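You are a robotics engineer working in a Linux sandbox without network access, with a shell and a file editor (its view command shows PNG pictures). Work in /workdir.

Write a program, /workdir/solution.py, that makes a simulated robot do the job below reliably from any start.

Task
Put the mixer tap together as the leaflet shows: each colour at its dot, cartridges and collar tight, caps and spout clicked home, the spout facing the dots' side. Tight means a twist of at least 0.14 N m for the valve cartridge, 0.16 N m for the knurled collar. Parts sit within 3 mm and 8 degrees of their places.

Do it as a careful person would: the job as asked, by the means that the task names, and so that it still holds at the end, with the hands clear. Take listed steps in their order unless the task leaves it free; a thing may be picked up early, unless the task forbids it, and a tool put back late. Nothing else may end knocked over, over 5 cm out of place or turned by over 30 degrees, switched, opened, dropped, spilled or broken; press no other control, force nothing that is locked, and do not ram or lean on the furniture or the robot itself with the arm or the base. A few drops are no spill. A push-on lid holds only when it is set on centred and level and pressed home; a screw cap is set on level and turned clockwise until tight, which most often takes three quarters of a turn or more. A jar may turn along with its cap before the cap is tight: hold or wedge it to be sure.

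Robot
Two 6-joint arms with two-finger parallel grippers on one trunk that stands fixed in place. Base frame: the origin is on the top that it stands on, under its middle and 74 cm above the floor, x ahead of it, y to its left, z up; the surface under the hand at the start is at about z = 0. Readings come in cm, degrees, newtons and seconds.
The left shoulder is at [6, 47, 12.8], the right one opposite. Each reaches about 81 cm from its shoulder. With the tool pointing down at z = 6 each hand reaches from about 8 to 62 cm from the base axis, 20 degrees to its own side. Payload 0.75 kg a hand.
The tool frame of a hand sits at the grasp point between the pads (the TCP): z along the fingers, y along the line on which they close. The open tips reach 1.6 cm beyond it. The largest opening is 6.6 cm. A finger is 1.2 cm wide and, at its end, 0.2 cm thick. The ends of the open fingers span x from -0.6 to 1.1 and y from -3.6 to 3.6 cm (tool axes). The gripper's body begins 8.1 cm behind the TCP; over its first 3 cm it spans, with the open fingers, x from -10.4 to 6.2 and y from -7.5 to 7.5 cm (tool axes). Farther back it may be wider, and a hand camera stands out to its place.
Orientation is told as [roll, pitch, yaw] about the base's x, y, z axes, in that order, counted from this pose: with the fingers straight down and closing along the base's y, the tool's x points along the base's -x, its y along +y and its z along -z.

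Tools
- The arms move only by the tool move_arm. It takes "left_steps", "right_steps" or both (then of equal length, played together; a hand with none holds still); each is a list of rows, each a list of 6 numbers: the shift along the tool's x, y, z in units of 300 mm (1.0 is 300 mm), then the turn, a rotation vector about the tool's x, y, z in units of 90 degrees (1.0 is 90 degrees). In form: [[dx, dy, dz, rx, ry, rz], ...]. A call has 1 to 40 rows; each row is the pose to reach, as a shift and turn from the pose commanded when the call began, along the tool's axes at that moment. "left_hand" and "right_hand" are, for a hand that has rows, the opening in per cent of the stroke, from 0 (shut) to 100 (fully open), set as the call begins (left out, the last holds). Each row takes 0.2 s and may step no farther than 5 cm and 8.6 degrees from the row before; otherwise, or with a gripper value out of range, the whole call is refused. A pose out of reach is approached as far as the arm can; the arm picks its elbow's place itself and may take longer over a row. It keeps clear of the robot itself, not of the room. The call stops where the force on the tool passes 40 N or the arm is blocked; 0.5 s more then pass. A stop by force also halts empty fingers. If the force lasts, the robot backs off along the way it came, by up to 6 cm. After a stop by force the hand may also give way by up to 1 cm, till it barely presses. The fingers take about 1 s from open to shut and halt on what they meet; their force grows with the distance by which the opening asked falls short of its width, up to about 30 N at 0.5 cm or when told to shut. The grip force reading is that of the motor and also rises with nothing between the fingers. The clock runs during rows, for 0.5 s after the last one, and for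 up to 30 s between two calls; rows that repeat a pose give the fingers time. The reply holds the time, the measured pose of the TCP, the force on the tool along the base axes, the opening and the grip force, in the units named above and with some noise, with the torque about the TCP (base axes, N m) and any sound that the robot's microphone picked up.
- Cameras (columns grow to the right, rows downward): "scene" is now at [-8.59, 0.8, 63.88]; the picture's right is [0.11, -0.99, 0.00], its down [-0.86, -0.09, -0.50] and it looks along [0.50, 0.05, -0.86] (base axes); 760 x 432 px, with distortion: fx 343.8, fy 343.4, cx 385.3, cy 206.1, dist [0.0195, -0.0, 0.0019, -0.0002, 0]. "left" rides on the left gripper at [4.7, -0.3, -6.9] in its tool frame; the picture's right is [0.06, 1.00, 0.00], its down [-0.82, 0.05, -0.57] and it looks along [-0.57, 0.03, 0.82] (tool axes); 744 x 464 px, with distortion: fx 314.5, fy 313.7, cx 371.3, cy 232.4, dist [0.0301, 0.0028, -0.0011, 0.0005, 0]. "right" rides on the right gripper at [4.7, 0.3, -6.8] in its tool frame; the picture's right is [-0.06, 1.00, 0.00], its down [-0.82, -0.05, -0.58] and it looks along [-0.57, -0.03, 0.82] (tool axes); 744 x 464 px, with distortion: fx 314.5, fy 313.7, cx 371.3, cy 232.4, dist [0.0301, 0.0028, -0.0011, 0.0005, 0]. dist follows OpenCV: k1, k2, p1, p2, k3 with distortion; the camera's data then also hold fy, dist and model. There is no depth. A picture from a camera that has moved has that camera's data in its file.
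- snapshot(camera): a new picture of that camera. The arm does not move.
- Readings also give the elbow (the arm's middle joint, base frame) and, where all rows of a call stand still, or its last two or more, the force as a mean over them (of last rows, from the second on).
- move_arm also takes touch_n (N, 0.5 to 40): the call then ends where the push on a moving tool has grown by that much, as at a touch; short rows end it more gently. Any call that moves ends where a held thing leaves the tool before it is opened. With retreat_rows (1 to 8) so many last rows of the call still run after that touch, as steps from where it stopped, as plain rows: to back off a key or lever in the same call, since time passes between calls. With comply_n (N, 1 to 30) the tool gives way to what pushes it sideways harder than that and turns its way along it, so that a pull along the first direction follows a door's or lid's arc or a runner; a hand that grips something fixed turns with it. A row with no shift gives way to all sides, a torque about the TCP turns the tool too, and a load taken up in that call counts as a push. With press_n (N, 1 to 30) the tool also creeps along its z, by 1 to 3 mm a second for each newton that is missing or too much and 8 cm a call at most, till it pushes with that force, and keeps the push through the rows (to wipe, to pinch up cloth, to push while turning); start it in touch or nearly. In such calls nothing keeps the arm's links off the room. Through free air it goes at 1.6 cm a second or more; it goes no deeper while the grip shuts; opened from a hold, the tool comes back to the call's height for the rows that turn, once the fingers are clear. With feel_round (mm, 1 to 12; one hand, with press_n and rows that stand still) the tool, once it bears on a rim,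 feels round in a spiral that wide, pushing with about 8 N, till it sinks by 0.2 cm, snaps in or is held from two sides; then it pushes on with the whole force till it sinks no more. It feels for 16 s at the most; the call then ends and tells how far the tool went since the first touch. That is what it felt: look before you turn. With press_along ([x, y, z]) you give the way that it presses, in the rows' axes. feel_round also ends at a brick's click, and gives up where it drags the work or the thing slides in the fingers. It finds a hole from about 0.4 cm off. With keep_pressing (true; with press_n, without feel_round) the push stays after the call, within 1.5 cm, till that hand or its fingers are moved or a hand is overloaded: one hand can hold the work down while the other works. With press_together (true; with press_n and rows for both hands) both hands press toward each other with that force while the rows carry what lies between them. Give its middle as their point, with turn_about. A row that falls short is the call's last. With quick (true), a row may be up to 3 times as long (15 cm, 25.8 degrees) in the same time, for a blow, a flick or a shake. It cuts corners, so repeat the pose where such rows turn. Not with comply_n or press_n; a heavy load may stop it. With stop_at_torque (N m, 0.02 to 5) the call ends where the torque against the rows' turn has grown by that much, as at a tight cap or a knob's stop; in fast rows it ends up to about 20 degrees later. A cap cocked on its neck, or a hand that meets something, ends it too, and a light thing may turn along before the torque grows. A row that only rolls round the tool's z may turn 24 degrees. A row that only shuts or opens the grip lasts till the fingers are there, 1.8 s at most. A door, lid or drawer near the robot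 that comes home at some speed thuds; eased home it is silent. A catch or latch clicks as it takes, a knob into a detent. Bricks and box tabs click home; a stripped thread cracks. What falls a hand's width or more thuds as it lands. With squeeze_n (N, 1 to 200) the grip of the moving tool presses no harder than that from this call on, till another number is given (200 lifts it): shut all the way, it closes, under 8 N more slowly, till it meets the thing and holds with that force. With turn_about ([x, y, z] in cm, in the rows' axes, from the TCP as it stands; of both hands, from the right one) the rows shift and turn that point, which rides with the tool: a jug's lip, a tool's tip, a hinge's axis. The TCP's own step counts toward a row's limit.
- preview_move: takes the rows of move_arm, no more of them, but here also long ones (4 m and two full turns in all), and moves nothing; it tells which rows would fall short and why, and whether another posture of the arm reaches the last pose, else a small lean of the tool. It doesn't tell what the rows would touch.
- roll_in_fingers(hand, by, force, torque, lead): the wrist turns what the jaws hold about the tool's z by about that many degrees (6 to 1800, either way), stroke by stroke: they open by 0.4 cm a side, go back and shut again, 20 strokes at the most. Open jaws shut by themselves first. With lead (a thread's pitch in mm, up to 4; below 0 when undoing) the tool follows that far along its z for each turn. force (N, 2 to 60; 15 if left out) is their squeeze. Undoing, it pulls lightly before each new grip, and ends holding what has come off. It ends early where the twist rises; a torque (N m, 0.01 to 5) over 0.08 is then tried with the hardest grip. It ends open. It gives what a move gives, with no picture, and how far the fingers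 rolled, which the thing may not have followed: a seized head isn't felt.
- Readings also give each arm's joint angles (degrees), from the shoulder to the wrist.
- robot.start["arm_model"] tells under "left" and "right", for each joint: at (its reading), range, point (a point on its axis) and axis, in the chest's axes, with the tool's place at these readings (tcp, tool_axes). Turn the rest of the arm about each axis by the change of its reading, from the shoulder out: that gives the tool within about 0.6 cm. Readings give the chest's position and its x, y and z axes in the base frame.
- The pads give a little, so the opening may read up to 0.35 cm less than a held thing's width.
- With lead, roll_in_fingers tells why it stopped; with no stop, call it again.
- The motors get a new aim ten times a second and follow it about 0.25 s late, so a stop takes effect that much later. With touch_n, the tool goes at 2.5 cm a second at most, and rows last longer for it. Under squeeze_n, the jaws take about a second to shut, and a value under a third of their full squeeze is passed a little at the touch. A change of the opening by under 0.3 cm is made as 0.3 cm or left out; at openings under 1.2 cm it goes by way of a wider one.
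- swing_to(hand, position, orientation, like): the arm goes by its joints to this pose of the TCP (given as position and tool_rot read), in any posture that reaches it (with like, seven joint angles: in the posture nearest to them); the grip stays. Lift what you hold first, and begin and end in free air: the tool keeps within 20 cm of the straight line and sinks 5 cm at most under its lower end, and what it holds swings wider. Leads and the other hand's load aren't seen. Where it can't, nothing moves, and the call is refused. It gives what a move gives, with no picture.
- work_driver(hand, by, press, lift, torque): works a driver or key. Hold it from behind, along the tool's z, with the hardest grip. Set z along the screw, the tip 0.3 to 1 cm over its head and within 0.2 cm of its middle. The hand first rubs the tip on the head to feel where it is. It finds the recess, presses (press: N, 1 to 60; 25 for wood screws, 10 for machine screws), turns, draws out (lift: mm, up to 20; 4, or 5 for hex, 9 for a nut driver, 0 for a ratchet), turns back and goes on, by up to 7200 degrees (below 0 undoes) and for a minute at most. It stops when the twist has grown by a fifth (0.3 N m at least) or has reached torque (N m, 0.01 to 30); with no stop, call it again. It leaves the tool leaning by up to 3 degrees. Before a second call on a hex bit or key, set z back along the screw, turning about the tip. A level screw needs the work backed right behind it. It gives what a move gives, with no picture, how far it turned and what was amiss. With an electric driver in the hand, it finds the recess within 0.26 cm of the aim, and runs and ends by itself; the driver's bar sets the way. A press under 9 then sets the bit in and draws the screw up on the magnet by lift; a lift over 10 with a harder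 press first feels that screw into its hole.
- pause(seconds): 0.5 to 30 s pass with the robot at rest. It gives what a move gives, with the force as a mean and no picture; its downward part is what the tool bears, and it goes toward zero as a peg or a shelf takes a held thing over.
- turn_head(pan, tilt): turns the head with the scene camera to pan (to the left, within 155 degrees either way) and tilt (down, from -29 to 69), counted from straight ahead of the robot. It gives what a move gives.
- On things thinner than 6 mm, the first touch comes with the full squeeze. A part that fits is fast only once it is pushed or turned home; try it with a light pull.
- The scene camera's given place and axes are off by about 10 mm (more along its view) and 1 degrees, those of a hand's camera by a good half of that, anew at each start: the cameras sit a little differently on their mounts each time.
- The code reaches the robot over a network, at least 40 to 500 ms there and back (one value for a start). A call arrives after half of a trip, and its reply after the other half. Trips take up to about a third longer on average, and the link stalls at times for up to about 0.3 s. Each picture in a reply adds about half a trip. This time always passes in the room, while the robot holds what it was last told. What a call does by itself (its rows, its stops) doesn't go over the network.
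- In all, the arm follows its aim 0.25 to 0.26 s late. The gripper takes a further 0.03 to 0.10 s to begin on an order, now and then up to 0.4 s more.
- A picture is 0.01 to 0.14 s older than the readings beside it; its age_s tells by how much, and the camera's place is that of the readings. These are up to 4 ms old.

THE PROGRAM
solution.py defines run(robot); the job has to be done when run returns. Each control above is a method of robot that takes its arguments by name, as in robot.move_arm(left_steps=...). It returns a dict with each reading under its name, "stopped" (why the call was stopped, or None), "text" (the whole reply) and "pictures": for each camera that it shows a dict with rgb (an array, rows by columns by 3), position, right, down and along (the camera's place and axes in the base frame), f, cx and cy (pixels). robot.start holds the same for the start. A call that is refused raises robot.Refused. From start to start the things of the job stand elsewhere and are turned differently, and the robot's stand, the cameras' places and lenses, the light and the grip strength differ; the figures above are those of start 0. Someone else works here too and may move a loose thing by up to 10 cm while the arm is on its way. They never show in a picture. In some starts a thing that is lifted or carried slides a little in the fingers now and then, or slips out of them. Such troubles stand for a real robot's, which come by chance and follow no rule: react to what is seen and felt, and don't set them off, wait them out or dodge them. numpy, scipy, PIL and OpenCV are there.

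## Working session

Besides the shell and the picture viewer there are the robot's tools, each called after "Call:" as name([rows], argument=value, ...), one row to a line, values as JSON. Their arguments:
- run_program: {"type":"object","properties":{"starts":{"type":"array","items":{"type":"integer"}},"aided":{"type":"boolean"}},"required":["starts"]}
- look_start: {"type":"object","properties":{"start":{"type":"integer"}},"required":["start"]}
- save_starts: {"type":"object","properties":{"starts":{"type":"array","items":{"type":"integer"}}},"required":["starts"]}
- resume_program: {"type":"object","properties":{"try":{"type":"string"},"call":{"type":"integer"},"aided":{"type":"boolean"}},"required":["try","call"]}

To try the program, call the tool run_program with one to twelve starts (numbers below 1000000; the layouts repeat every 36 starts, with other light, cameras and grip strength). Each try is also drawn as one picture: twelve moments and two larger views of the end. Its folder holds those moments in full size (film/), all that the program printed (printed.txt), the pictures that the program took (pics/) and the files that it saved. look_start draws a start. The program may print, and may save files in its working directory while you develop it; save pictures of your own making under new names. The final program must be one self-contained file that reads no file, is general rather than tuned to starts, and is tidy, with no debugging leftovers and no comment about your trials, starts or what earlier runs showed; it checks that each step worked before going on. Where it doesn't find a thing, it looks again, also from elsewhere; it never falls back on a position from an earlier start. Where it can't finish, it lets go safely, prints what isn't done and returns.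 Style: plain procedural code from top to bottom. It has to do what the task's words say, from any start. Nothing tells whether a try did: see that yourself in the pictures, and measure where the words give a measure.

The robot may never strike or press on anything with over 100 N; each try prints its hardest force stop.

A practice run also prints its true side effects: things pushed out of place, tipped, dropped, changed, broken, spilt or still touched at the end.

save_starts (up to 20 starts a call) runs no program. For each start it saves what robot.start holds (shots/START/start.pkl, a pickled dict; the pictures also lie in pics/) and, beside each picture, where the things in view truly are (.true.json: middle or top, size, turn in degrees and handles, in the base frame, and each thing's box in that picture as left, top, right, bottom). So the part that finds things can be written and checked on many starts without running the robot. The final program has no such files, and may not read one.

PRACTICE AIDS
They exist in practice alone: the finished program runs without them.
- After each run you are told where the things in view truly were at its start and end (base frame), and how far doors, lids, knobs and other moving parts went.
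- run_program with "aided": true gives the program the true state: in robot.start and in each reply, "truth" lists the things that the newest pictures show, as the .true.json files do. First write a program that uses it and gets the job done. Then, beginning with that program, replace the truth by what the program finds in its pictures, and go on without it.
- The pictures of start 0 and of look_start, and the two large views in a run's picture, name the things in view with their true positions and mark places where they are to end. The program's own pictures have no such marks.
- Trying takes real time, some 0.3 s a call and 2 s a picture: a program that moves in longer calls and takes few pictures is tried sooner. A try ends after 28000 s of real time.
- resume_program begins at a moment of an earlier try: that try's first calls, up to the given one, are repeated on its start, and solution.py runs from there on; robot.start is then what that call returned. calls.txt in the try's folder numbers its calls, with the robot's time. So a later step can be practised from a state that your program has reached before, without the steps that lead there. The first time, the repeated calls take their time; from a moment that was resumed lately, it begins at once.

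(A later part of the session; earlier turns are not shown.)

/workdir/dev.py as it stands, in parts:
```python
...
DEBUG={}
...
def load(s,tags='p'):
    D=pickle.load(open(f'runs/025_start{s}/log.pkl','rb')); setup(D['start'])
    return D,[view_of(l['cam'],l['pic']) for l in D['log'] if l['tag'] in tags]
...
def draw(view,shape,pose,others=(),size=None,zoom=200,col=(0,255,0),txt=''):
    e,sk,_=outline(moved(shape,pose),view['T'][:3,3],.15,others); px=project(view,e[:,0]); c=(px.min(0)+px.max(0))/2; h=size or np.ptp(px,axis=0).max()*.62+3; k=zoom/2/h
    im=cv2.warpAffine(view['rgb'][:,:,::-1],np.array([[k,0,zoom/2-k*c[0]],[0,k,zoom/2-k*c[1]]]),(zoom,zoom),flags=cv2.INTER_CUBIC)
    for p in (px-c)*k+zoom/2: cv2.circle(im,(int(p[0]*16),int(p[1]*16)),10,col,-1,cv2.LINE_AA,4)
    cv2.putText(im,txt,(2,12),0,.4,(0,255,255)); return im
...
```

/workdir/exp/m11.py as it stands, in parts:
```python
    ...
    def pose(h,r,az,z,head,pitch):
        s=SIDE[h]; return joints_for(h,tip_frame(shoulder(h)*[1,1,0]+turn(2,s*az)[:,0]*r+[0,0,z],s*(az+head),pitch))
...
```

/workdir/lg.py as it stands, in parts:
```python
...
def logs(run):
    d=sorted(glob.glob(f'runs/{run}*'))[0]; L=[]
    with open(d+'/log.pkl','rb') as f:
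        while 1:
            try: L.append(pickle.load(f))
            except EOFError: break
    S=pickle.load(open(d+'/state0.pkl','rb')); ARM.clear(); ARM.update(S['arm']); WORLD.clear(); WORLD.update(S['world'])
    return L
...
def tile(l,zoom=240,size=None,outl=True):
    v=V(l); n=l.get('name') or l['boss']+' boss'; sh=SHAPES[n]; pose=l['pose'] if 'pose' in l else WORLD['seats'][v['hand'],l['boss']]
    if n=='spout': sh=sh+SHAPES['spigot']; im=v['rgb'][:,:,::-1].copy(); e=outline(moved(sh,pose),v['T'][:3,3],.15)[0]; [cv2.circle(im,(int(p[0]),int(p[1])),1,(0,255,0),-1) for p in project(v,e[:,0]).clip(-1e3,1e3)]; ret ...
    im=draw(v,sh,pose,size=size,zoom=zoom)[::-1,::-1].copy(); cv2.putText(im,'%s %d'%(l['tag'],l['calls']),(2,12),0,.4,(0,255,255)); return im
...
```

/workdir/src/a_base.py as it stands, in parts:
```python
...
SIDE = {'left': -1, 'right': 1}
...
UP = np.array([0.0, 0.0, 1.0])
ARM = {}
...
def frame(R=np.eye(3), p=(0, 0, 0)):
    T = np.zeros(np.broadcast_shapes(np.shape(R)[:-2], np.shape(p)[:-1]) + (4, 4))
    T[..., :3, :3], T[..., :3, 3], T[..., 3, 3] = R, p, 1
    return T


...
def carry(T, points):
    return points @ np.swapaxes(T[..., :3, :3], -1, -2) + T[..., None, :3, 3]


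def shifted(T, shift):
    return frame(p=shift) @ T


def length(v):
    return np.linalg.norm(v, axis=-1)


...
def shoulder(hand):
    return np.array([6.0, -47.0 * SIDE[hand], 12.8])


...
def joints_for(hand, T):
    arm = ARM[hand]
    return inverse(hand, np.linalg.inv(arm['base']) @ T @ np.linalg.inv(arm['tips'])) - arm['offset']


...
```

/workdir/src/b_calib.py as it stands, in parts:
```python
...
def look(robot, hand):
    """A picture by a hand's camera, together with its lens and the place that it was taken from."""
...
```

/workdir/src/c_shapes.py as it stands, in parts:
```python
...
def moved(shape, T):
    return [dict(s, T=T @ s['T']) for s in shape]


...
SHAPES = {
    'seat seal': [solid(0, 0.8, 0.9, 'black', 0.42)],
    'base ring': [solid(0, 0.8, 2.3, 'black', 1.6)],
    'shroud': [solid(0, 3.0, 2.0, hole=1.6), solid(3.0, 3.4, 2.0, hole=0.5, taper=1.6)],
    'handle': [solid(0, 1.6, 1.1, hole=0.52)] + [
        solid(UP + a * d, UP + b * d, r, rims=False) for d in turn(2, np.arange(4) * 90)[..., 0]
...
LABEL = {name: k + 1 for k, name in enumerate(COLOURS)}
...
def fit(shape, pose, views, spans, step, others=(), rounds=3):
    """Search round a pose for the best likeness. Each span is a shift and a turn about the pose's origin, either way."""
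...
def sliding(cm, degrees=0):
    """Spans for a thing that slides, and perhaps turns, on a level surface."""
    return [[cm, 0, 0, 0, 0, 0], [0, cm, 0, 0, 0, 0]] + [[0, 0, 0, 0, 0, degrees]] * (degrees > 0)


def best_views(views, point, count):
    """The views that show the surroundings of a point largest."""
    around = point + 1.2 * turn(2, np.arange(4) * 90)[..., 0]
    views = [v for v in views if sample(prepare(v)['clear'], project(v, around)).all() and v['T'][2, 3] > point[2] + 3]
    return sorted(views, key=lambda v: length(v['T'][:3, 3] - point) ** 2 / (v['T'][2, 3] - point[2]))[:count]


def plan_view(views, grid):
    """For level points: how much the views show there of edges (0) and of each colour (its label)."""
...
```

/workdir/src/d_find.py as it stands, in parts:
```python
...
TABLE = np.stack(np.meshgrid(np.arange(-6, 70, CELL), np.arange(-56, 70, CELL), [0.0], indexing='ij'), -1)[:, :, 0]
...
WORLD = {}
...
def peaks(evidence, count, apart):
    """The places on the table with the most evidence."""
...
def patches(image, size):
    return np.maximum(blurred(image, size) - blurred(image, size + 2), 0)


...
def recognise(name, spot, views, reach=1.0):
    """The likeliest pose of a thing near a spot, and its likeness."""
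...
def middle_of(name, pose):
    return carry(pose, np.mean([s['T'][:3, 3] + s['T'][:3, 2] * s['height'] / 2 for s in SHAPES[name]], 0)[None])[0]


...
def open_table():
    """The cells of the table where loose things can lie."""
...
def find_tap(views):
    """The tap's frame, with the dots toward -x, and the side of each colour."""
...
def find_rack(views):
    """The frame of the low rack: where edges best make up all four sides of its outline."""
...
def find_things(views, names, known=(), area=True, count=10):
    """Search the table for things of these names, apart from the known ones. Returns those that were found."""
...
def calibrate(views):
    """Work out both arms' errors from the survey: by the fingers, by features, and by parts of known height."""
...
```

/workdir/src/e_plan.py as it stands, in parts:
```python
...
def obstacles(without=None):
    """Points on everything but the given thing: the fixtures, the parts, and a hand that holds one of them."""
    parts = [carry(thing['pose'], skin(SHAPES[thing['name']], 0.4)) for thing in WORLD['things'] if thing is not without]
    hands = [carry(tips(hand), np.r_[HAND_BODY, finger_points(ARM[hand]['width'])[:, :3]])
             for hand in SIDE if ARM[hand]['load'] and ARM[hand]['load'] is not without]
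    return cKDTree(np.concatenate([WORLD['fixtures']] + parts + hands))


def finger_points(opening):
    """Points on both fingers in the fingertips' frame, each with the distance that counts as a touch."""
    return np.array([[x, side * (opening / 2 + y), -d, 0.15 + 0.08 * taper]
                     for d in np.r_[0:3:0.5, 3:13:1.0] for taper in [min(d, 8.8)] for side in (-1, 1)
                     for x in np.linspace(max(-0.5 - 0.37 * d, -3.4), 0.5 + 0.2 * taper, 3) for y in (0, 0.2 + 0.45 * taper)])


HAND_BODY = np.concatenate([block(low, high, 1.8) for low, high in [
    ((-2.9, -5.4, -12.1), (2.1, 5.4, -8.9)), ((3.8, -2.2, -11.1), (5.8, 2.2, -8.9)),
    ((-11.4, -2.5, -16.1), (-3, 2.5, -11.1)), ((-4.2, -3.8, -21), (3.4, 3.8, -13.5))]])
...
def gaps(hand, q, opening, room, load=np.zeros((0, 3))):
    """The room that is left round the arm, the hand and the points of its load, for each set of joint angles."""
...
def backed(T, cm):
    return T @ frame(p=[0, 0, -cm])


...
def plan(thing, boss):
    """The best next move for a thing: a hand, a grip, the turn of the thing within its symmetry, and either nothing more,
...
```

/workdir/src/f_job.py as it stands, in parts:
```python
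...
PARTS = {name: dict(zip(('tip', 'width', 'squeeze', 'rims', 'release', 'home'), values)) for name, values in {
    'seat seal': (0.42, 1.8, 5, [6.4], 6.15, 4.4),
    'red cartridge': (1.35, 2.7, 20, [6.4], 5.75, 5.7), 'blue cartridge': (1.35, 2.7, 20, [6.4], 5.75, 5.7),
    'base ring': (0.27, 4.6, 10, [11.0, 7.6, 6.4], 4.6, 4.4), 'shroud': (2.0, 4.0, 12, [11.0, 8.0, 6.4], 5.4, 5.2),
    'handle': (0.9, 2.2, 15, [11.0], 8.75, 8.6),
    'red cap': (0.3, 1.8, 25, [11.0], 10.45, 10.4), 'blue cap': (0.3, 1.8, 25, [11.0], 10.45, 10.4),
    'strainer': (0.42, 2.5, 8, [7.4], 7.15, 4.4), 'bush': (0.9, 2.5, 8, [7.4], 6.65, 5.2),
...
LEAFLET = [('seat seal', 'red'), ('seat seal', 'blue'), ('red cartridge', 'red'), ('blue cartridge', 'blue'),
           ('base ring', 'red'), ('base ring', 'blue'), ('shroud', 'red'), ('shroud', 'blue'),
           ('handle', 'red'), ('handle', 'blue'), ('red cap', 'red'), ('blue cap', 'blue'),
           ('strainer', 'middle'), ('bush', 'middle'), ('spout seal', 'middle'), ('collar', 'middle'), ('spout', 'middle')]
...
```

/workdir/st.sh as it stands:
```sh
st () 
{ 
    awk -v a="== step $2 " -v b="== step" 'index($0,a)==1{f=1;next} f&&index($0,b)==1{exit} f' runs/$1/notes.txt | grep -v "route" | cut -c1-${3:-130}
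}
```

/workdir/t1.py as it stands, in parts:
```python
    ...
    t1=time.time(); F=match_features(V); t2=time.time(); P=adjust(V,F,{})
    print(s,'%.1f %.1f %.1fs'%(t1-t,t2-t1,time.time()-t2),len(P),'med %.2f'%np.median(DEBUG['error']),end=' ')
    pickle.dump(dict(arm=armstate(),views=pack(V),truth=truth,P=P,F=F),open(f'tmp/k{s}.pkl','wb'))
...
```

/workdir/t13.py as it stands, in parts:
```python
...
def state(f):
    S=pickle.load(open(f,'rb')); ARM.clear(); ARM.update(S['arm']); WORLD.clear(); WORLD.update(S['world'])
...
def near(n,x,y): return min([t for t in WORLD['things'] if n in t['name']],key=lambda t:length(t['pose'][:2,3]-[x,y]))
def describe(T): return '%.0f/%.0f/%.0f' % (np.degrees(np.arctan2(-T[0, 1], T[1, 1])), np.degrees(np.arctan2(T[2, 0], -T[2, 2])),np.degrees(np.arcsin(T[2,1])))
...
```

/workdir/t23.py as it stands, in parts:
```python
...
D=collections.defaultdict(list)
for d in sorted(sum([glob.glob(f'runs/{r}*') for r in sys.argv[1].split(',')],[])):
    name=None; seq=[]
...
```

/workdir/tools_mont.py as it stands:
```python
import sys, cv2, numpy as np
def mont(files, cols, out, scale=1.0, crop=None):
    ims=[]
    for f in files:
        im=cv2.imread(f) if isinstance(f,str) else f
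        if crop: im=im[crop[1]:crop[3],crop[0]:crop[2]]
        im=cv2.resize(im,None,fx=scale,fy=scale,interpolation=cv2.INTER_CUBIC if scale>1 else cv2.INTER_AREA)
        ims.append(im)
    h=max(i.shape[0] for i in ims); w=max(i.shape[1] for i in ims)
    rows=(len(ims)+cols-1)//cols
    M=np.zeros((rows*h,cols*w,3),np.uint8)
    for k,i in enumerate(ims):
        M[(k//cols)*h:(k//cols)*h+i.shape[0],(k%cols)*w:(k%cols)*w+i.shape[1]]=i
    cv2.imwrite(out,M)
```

```bash
cd /workdir && . ./st.sh; st 045_start43 9 150 | head -24; echo; st 045_start37 3 150 | head -22; echo; st 045_start41 2 100| head -20; python3 - <<'E'
from t13 import *
import collections
for s in (37,38,41,43,44,45,46,47,48,49,50,52):
    state(f'runs/045_start{s}/state0.pkl'); miss=collections.Counter(n for n,_ in LEAFLET)-collections.Counter(t['name'] for t in WORLD['things'])
    T=pickle.load(open('tmp/truth20.pkl','rb'))[s%36]; bad=[]
    for t in WORLD['things']:
        if t['name']=='spout': continue
        m=middle_of(t['name'],t['pose']); d=min(length(np.array(x['centre'][:2])-m[:2]) for x in T if x['name'].split()[-1]==t['name'].split()[-1])
        if d>1.2: bad.append((t['name'],m[:2].round(1),round(d,1)))
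    print(s,dict(miss),bad,list(WORLD['seats']) if s==52 else '',WORLD['tap'][:2,3],WORLD['rack'][:2,3])
E
```

```text
handle blue right [  3.4  -32.18] cost 8.4 head 24 pitch 35 ('relay', array([ 15.6, -29.6,   0. ]))
  locate [0.18 0.18 0.  ] 0.49
  locate [0.06 0.02 0.  ] 0.49
  at [-0.07  0.04  0.11]
  shut 1.12
  in hand [ 0.1  0.  -0.2] 0.85 w 1.09
handle blue right [ 15.6 -29.6] cost 0.0 head 45 pitch 0 
  locate [-0.3  -1.17  0.  ] 0.30
  locate [0.02 0.04 0.  ] 0.30
STOP right ["right joints allow a turn about the tool's z of: [160.0, -180.0]", 'stops so far: 1, the hardest at 41 N', 'stopped in row 4 (right hand)
  FAILED [ 15.36 -30.65   1.58] 
handle blue right [ 15.32 -30.74] cost 0.3 head 136 pitch 0 
  locate [0.12 0.17 0.  ] 0.26
  locate [ 0.18 -0.06  0.  ] 0.31
  FAILED [ 15.72 -30.21   1.19] 
handle blue right [ 15.61 -30.63] cost 0.2 head -40 pitch 0 
  locate [-0.23  0.3   0.  ] 0.46
  locate [0. 0. 0.] 0.48
  at [-0.01  0.02  0.03]
  shut 2.38
  in hand [0. 0. 0.] 0.93 w 2.34
  down 10.45 [0. 0.] [-0.01 -0.03  0.06] [0.03 0.04 0.01] [0.8 2.8 0.1]
  down [-0.05 -0.05  0.1 ] [-1.8 -3.3 -2.1]
  placed [29.5, -9.5, 9.4] tilt 0 yaw -90.0

blue cartridge blue left [33.41 21.4 ] cost 11.3 head -79 pitch 35 ('relay', array([39.6, -8. ,  0. ]))
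  locate [ 0.71 -1.4   0.  ] 0.01
  FAILED [34.57 16.84  5.21] 
  found again [-3.93  5.56  0.  ]
blue cartridge blue left [29.49 26.96] cost 8.3 head 98 pitch -45 ('relay', array([39.6, -8. ,  0. ]))
  locate [ 0.07 -0.23  0.  ] 0.60
  locate [-0.06  0.1   0.  ] 0.61
  at [0.04 0.04 0.03]
  shut 2.58
  in hand [0. 0. 0.] 1.00 w 2.58
blue cartridge blue right [39.6 -8. ] cost 0.0 head 60 pitch 0 
  locate [-0.03  0.17  0.  ] 0.67
  locate [0.02 0.06 0.  ] 0.60
  at [ 0.16 -0.01  0.  ]
  shut 2.6
  DROPPED blue cartridge [39.57 -8.03 10.51] 0.0 330
STOP right ["right joints allow a turn about the tool's z of: [180.0, -170.0]", 'stopped in row 6 (right hand): the held thing left the tool; the comm
  found again [1.93 3.1  1.35]
blue cartridge blue right [41.51 -4.94] cost 14.4 head 66 pitch -10 ('relay', array([ 49.2 , -33.9 ,   1.35]))
  locate [-0.16  0.07  0.  ] 0.35
  locate [-0.02 -0.22  0.  ] 0.28
  at [-0.   -0.11 -0.06]

red cartridge red left [47.53 34.71] cost 17.1 head -65 pitch 10 ('relay', array([16.55, 20.91,  1.3
  locate [0. 0. 0.] 0.43
  locate [-0.02  0.08  0.  ] 0.44
  FAILED [48.36 33.    1.38] 
red cartridge red left [47.51 34.79] cost 18.2 head 115 pitch -10 ('relay', array([46.8 ,  8.3 ,  1.
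  locate [ 0.07 -0.05  0.  ] 0.56
  locate [ 0.05 -0.02  0.  ] 0.59
  FAILED [48.55 32.84  1.35] 
red cartridge red left [47.63 34.73] cost 21.2 head -65 pitch -5 ('relay', array([16.55, 20.91,  1.3
  locate [-0.12  0.    0.  ] 0.41
  locate [ 0.06 -0.02  0.  ] 0.43
  FAILED [48.34 32.87  1.37] 
red cartridge red left [47.58 34.71] cost 22.4 head 114 pitch -25 ('relay', array([ 30.  , -15.7 ,  
  locate [-0.04  0.07  0.  ] 0.63
  locate [ 0.   -0.02  0.  ] 0.62
  at [ 0.14 -0.12 -0.27]
  shut 2.57
  in hand [0. 0. 0.] 0.94 w 2.57
red cartridge red left [ 30.  -15.7] cost 6.6 head -90 pitch -50 ('relay', array([15.6, 30.4,  0. ])
  locate [-0.02  0.    0.  ] 0.69
37 {} []  [29.02 -1.84] [39.3 24.7]
38 {} [('blue cartridge', array([53.8, 40.8]), np.float64(1.2))]  [33.98  3.07] [44.4 29.5]
41 {} []  [33.92 13.04] [44.1 39.7]
43 {} []  [29.03 -1.98] [39.3 24.4]
44 {} []  [34.48  3.18] [45.  29.8]
45 {} [('blue cartridge', array([54. , 29.4]), np.float64(1.2))]  [34.86  2.62] [45.3 28.9]
46 {} []  [34.24  2.86] [45.  29.2]
47 {} []  [34.38  3.08] [44.7 29.5]
48 {} []  [29.52 -1.64] [39.9 25. ]
49 {} []  [33.9  -1.72] [44.1 21.7]
50 {} []  [24.98 -2.2 ] [35.4 24.1]
52 {'bush': 1} [('blue cartridge', array([49.1, 31.7]), np.float64(1.4)), ('red cartridge', array([49.7, 16. ]), np.float64(1.4))] [('left', 'red'), ('left', 'middle'), ('right', 'blue')] [34.46  2.4 ] [45.3 28.6]
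```

```bash
cd /workdir && cat >> dev.py <<'E'
import json,os
def picture(f):
    j=json.load(open(f+'.json')); j['rgb']=cv2.imread(f+'.png')[:,:,::-1]; return j
def load_survey(run):
    d=sorted(glob.glob(f'runs/{run}*'))[0]; S=pickle.load(open(d+'/state0.pkl','rb')); ARM.clear(); WORLD.clear()
    for h in SIDE:
        M=S['arm'][h]['stated mount']; ARM[h]={'base':np.eye(4),'offset':np.zeros(6),'tips':frame(p=[.38,0,1.6]),'stated mount':M,'mount':M,'width':6.6,'load':None}
    fs=sorted((f[:-4] for f in os.listdir(d+'/pics') if f.endswith('png') and not f.startswith('000')),key=lambda f:int(f.split('_')[0]))[:26]
    class R:
        def snapshot(s,camera): return {'pictures':{camera:picture(d+'/pics/'+s.f)}}
    r=R(); V=[]
    for f in fs: r.f=f; V.append(look(r,f.split('_')[1]))
    return V
E
ls runs/045_start52/pics | head -12; cat runs/045_start52/pics/$(ls runs/045_start52/pics | grep json | sed -n 5p) | cut -c1-400; cat > t24.py <<'E'
from dev import *
V=load_survey('045_start52'); calibrate(V); find_tap(V); find_rack(V); T=find_things(V,[n for n,_ in LEAFLET])
print(len(T),[(round(s,2),p[:2,3].round(1)) for p,s,n in DEBUG['tries'] if n=='bush'])
spot=np.array([43.6,-35.8,0]); pose,sc=recognise('bush',spot,V,1.8); print(pose[:3,3],sc,open_table()[length(TABLE-spot)<.3])
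mont([draw(v,SHAPES['bush'],pose,size=40) for v in best_views(V,spot,4)],4,'tmp/m.png')
E
python3 t24.py
```

```text
000_left.json
000_left.png
000_right.json
000_right.png
000_scene.json
000_scene.png
007_left.json
007_left.png
009_left.json
009_left.png
012_left.json
012_left.png
{"position": [35.11, 34.99, 29.24], "right": [-0.2281, 0.9735, 0.0166], "down": [0.9142, 0.2083, 0.3477], "along": [0.335, 0.0945, -0.9375], "f": 314.5, "cx": 371.3, "cy": 232.4, "fy": 313.7, "dist": [0.0301, 0.0028, -0.0011, 0.0005, 0], "model": "radial", "age_s": 0.044}
16 [(np.float64(0.07), array([23.3, 31.7])), (np.float64(0.15), array([19.9, 10.4])), (np.float64(0.07), array([50.9, 63.8])), (np.float64(0.19), array([20.7,  0.2])), (np.float64(0.07), array([62.9, 64. ])), (np.float64(0.17), array([55.1, 21.8])), (np.float64(0.28), array([31.7, 22.5])), (np.float64(0.1), array([11.6, 64.3])), (np.float64(0.05), array([64.1, 64.1])), (np.float64(0.23), array([ 34. , -10.9]))]
[ 43.12 -36.54   0.  ] 0.6499224960280044 [ True  True  True  True]
```

```bash
cd /workdir && cat >> t24.py <<'E'
P=plan_view(V,TABLE+1.1*UP); cells=open_table(); k=length(TABLE-pose[:3,3])<1
w=patches(P[...,LABEL['white']],1.0); e=patches(P[...,0],1.0); print('white',w[k].max(),'edge',e[k].max(),[ (s[:2].round(), (w*e)[length(TABLE-s)<.1][0].round(4)) for s in peaks(w*e*cells,14,2)],(w*e)[k].max())
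ims=[draw(v,SHAPES['bush'],pose,size=40) for v in best_views(V,spot,4)]
ims+=[draw(dict(v,rgb=np.dstack([v['colours']*25,(v['colours']==LABEL['white'])*255,v['colours']*0]).astype(np.uint8)),SHAPES['bush'],pose,size=40) for v in best_views(V,spot,4)]
mont(ims,4,'tmp/m.png')
E
python3 t24.py | tail -1
```

```text
white 0.06427905546170987 edge 0.3694873432151541 [(array([23., 32.]), np.float64(0.0659)), (array([19., 11.]), np.float64(0.0553)), (array([52., 62.]), np.float64(0.0533)), (array([20.,  1.]), np.float64(0.0522)), (array([61., 62.]), np.float64(0.0436)), (array([55., 22.]), np.float64(0.0433)), (array([32., 22.]), np.float64(0.0413)), (array([10., 62.]), np.float64(0.0347)), (array([63., 62.]), np.float64(0.0332)), (array([ 34., -11.]), np.float64(0.0281)), (array([59., 62.]), np.float64(0.0275)), (array([69., 23.]), np.float64(0.0273)), (array([50., 62.]), np.float64(0.0258)), (array([25., 32.]), np.float64(0.0252))] 0.016902165141102973
```

View /workdir/tmp/m.png

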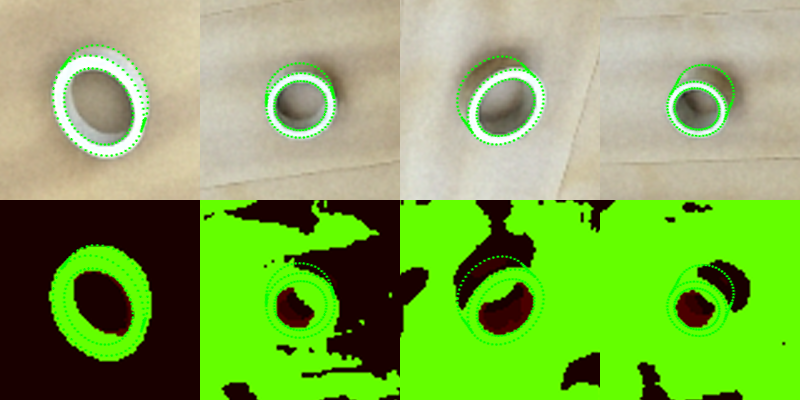

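```bash
cd /workdir && python3 - <<'E'
from lg import *
ims=[]
for r in ('045_start49','045_start44','045_start46','045_start48'):
    L=logs(r); S=[l for l in L if l['tag']=='placed' and l['name'] in('seat seal','strainer','bush','spout seal')]
    ims+=[tile(l,zoom=200,size=60) for l in S]
L=logs('037_start6'); ims+=[tile(l,zoom=200,size=60) for l in L if l['tag']=='placed' and l['name'] in('bush','spout seal')]
L=logs('045_start37'); ims+=[tile(l,zoom=200,size=80) for l in L if l['tag']=='placed' and 'cap' in l['name']]
L=logs('045_start45'); ims+=[tile(l,zoom=200,size=90) for l in L if l['tag']=='placed' and 'shroud' in l['name']]
mont(ims,8,'tmp/m.png',1)
E
```

```text
(no output)
```

View /workdir/tmp/m.png

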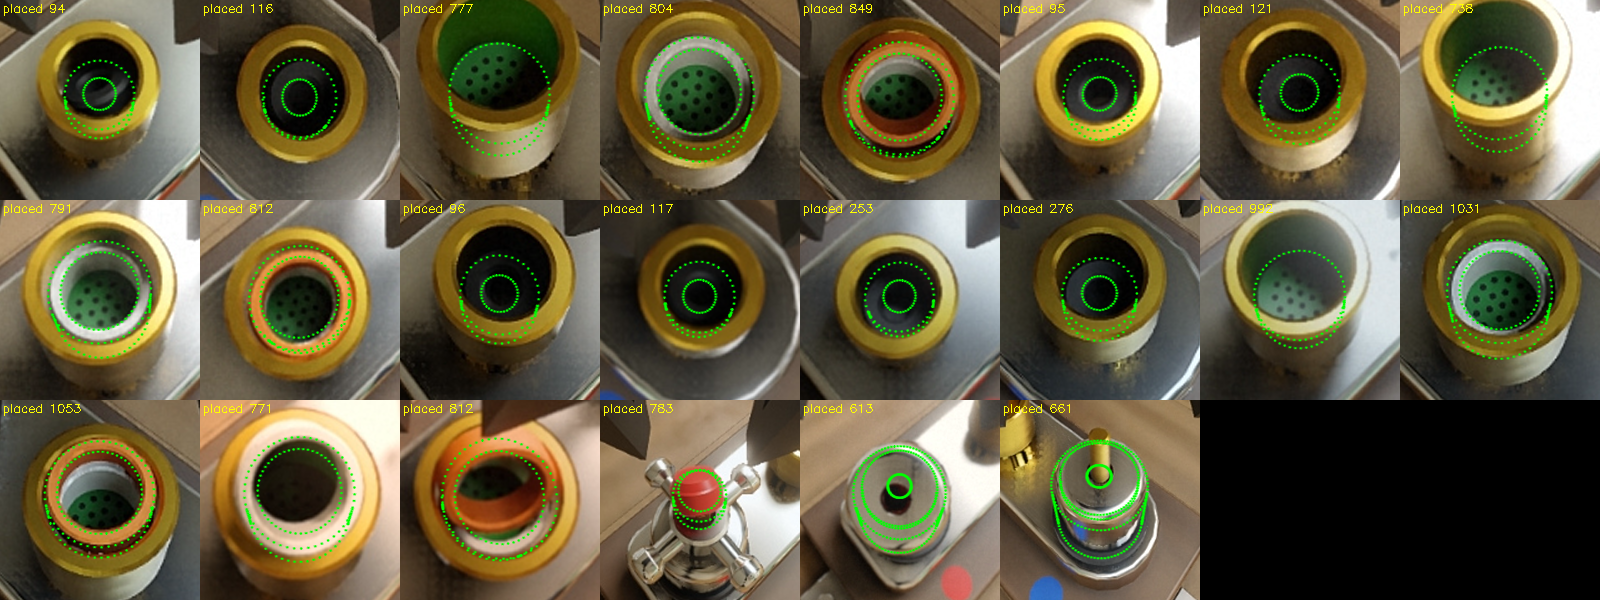

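```bash
cd /workdir && cat > t25.py <<'E'
from lg import *
import collections
D=collections.defaultdict(list)
HOME={'seat seal':4.8,'red cartridge':8.6,'blue cartridge':8.6,'base ring':4.8,'shroud':6.9,'handle':9.4,'red cap':11.0,'blue cap':11.0,'strainer':4.8,'bush':5.9,'spout seal':7.0,'collar':7.6}
for d in sorted(sum([glob.glob(f'runs/{r}*') for r in sys.argv[1].split(',')],[])):
    L=logs(d[5:]); done=collections.defaultdict(list)
    for l in L:
        if l['tag']!='placed' or l['name']=='spout': continue
        n,b=l['name'],l['boss']; v=V(l); P=l['pose']; seat=shifted(P,-P[2,3]*UP+WORLD['seats'][v['hand'],b][2,3]*UP)
        others=moved(SHAPES[b+' boss'],seat)+sum([moved(SHAPES[m],shifted(seat,z*UP)) for m,z in done[b]],[])
        done[b].append((n,PARTS[n]['home']-.5*('cart' in n)))
        sp=sliding(.3,10*(n=='handle'))+[[0,0,.15,0,0,0]]
        p,s=fit(SHAPES[n],P,[v],sp,.1,others,rounds=2)
        tt=[t for t in l['truth'] if t['name'].split()[-1]==n.split()[-1] and length(np.array(t['centre'][:2])-P[:2,3])<2.5]
        bad=''
        if tt and (abs(tt[0]['centre'][2]-HOME[n])>.15 or tt[0]['tilt']>6): bad='(z%.1f t%d)'%(tt[0]['centre'][2]-HOME[n],tt[0]['tilt'])
        # absent: the same outline in the picture taken before the part was there
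        D[n.replace('red ','').replace('blue ','')].append((s,bad))
for n,v in D.items():
    g=np.sort([s for s,b in v if not b]); print(n,len(g),g[:4],'med %.2f'%np.median(g),' '.join('%.2f%s'%x for x in v if x[1]))
E
python3 t25.py 045,038,037
```

```text
seat seal 37 [0.16 0.21 0.22 0.26] med 0.43 0.38(z0.3 t26) 0.59(z0.2 t17) 0.45(z0.2 t16) 0.66(z0.2 t17) 0.63(z0.2 t14) 0.66(z0.2 t17) 0.49(z0.4 t41)
cartridge 39 [0.3  0.4  0.45 0.47] med 0.57 
base ring 38 [0.29 0.34 0.34 0.34] med 0.47 
shroud 37 [0.39 0.39 0.42 0.5 ] med 0.54 0.40(z2.5 t27)
handle 35 [0.32 0.32 0.37 0.37] med 0.43 
cap 30 [0.49 0.55 0.57 0.57] med 0.63 0.45(z0.2 t34) 0.42(z0.2 t43)
strainer 15 [0.15 0.18 0.2  0.38] med 0.40 
bush 14 [0.53 0.63 0.64 0.64] med 0.67 0.54(z1.6 t29)
spout seal 9 [0.44 0.53 0.7  0.81] med 0.81 0.62(z0.2 t27) 0.71(z0.2 t15) 0.40(z0.3 t54) 0.71(z0.1 t11) 0.50(z0.3 t19) 0.74(z0.3 t37)
collar 15 [0.46 0.48 0.48 0.5 ] med 0.55 
```

```bash
cd /workdir && python3 - <<'E'
import glob,re,numpy as np
def vec(s): return [np.array(x.replace(',',' ').split(),float) for x in re.findall(r'\[([-\d., e]+)\]',s)]
R=[]
for d in sorted(glob.glob('runs/045*')+glob.glob('runs/038*')):
    S=open(d+'/notes.txt').read().split('== step')
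    for st in S[1:]:
        L=st.splitlines()
        if len(L)<2 or not L[1].startswith(('seat seal','spout seal')): continue
        g=lambda k:[l for l in L if l.startswith(k)][-1]
        t=int(g('  placed').split('tilt')[1].split()[0]) if 'tilt' in g('  placed') else -1
        v=vec(g('  down'))
        R.append((L[1][:4],t,'%s t%d at%d p%s w%s dn(%d,%d,%d) f%.0f'%(d[14:],t,vec(g('  at'))[0][2]*100,g(L[1][:9]).split('pitch')[1].split()[0],g('  shut').split()[1],*(v[2]*100),np.hypot(*v[3][:2]))))
for k in ('seat','spou'): print(k,' | '.join(r[2] for r in sorted(R,key=lambda r:-r[1]) if r[0]==k))
E
```

```text
seat 49 t41 at6 p0 w1.72 dn(0,2,1) f3 | 3 t17 at4 p0 w1.66 dn(3,0,6) f0 | 45 t17 at3 p0 w1.63 dn(-15,-11,12) f5 | 46 t17 at12 p10 w1.71 dn(1,3,6) f0 | 44 t16 at-1 p0 w1.72 dn(0,-1,-9) f1 | 46 t14 at-21 p0 w1.71 dn(-4,10,-7) f1 | 0 t0 at7 p0 w1.7 dn(9,-2,10) f6 | 0 t0 at9 p0 w1.7 dn(-1,-5,4) f4 | 15 t0 at8 p0 w1.71 dn(0,-10,2) f6 | 15 t0 at8 p0 w1.72 dn(-1,0,8) f5 | 3 t0 at2 p0 w1.68 dn(2,-3,8) f1 | 6 t0 at1 p10 w1.7 dn(1,-2,20) f0 | 6 t0 at14 p0 w1.66 dn(1,-1,-5) f1 | 37 t0 at2 p0 w1.67 dn(0,10,-4) f4 | 37 t0 at3 p0 w1.68 dn(-2,-4,3) f1 | 38 t0 at-4 p0 w1.69 dn(-4,1,11) f2 | 38 t0 at15 p0 w1.71 dn(2,-2,5) f2 | 41 t0 at5 p0 w1.71 dn(-2,-3,-1) f1 | 41 t0 at-3 p0 w1.73 dn(5,-4,8) f0 | 43 t0 at7 p0 w1.72 dn(1,-2,10) f3 | 43 t0 at12 p0 w1.72 dn(-5,0,-3) f1 | 44 t0 at13 p0 w1.64 dn(2,-1,11) f5 | 45 t0 at2 p0 w1.7 dn(3,1,0) f3 | 47 t0 at1 p0 w1.72 dn(7,-10,-6) f6 | 47 t0 at-7 p-10 w1.7 dn(-1,8,7) f6 | 48 t0 at2 p10 w1.7 dn(12,-13,17) f7 | 48 t0 at2 p0 w1.73 dn(1,-2,-8) f1 | 49 t0 at6 p10 w1.67 dn(3,-1,11) f1 | 50 t0 at3 p0 w1.67 dn(3,-1,25) f2 | 50 t0 at8 p0 w1.71 dn(2,-5,1) f1 | 52 t0 at4 p0 w1.67 dn(0,1,15) f2 | 52 t0 at-1 p0 w1.67 dn(2,-7,2) f3
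spou 49 t37 at-1 p10 w1.63 dn(0,1,4) f9 | 6 t19 at11 p0 w1.55 dn(0,12,-6) f3 | 3 t11 at9 p0 w1.64 dn(-5,5,-18) f4 | 0 t0 at9 p0 w1.6 dn(-2,2,-8) f3 | 15 t0 at4 p0 w1.58 dn(5,7,-10) f3 | 38 t0 at-1 p0 w1.58 dn(-7,12,-23) f1 | 41 t0 at-2 p-10 w1.51 dn(-1,1,1) f2 | 44 t0 at-4 p10 w1.54 dn(4,-3,15) f6 | 47 t0 at9 p0 w1.41 dn(-2,4,-8) f2 | 48 t0 at-19 p0 w1.62 dn(3,4,21) f1 | 50 t0 at4 p0 w1.55 dn(-1,2,9) f5
```

```bash
cd /workdir && cat > t26.py <<'E'
from lg import *
import collections
D=collections.defaultdict(list); ims=[]
for d in sorted(glob.glob('runs/045*')):
    L=logs(d[5:]); last={}
    for l in L:
        if l['tag']=='seat' and (l['view']['hand'],l['boss']) in WORLD['seats']:
            v=V(l); b=l['boss']; seat=WORLD['seats'][v['hand'],b]; n='strainer' if b=='middle' else 'seat seal'
            p,s=fit(SHAPES[n],shifted(seat,4.4*UP),[v],sliding(.3)+[[0,0,.15,0,0,0]],.1,moved(SHAPES[b+' boss'],seat),rounds=2); D[n].append(s)
            if l['tips'][2,3]<10 and b=='red' and len(ims)<8: ims.append(tile(l,zoom=200,size=50))
for n,v in D.items(): print(n,np.sort(v)[::-1][:8],np.median(v))
mont(ims,8,'tmp/m.png')
E
python3 t26.py
```

```text
seat seal [0.19 0.18 0.17 0.16 0.16 0.16 0.16 0.16] 0.12844572501025447
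strainer [0.23 0.22 0.21 0.21 0.2  0.2  0.2  0.19] 0.16601132937364527
```

View /workdir/tmp/m.png

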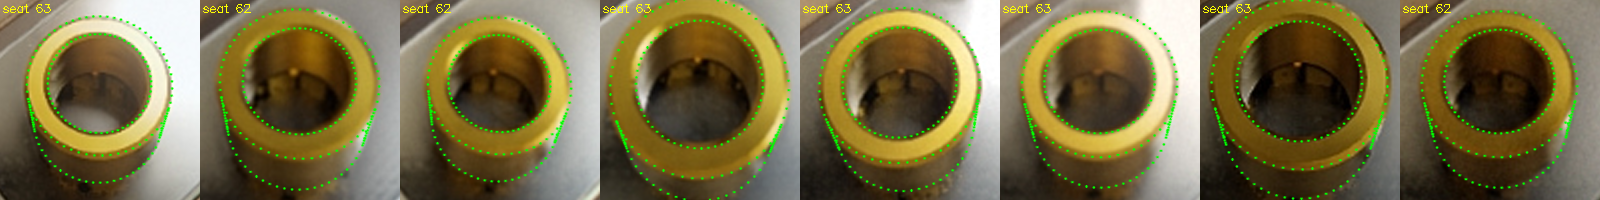

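```bash
cd /workdir && . ./st.sh; st 045_start48 4 110 | grep -v locate | head -14; cat > t19.py <<'E'
from t13 import *
state('runs/045_start48/state4.pkl'); th=near('ring',-2,30); room=obstacles(th); h='left'
for k in range(4):
    m=plan(th,'red'); g=m['grip']; T=th['pose']@m['turn']@g['T']; th['failed']=th.get('failed',[])+[(h,T)]
    for b in (0,):
        TT=backed(T,b); F=carry(TT,finger_points(g['opening'])[:,:3]); B=carry(TT,HAND_BODY); o=[]
        for P in (F,B):
            d=(P-shoulder(h))[:,:2]; i=length(d).argmin(); o.append('r%.1f b%.0f z%.1f'%(length(d[i]),np.degrees(np.arctan2(d[i,1],d[i,0])),P[i,2]))
        print(describe(T),g['width'],g['opening'],joints_for(h,T).round(),o,gaps(h,joints_for(h,TT),g['opening'],room))
E
python3 t19.py; grep -h "in hand" runs/045*/notes.txt | awk '{print $(NF-2)}' | sort -n | awk '{a[NR]=$1} END{print NR,a[1],a[2],a[3],a[5],a[10],a[20],a[int(NR/2)]}'; grep -h "in hand" runs/045*/notes.txt | python3 -c "
import sys,re
print([l.strip()[8:] for l in sys.stdin if max(abs(float(x)) for x in re.findall(r'\[(.*)\]',l)[0].split())>.25])"
```

```text
base ring red left [-2.7 30.8] cost 9.6 head 180 pitch -45 ('relay', array([49.2, 23.2,  0. ]))
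STOP left ["left hand out of reach, approached as far as the arm can: row 4 (row 4: the arm would meet the rob
  FAILED [-0.01 28.94  3.15] 
base ring red left [-2.6  30.75] cost 15.2 head 160 pitch -50 ('relay', array([49.2, 23.2,  0. ]))
STOP left ["left hand out of reach, approached as far as the arm can: row 2 (row 2: the arm would meet the rob
  FAILED [-1.98 30.65  0.9 ] 
base ring red left [-2.24 30.78] cost 17.5 head -180 pitch -45 ('relay', array([49.2, 23.2,  0. ]))
STOP left ["left hand out of reach, approached as far as the arm can: row 5 (row 5: the arm would meet the rob
  FAILED [-0.02 28.87  3.14] 
base ring red left [-2.58 30.73] cost 21.5 head 150 pitch -55 ('relay', array([49.2, 23.2,  0. ]))
  at [ 0.    0.13 -0.23]
  shut 0.65
  in hand [0. 0. 0.] 1.00 w 0.65
base ring red left [49.2 23.2] cost 0.1 head 15 pitch 0 
180/-45/0 0.7 1.7 [  71.   -1.  154.   53.   58. -148.] ['r13.1 b-91 z6.0', 'r12.8 b-90 z6.5'] 1.3983875882720522
160/-50/0 4.6 5.3 [  73.    7.  148.   43.   67. -156.] ['r11.5 b-101 z9.0', 'r13.0 b-101 z8.5'] 0.24274882475670068
180/-45/0 0.7 1.7 [  71.   -1.  154.   53.   58. -148.] ['r13.1 b-91 z6.0', 'r12.8 b-90 z6.5'] 1.3983875882720522
150/-55/0 0.7 1.7 [  72.   12.  145.   36.   73. -161.] ['r12.8 b-97 z8.0', 'r12.5 b-92 z8.1'] 0.39742110902954497
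239 0.37 0.45 0.61 0.62 0.70 0.73 0.94
[]
```

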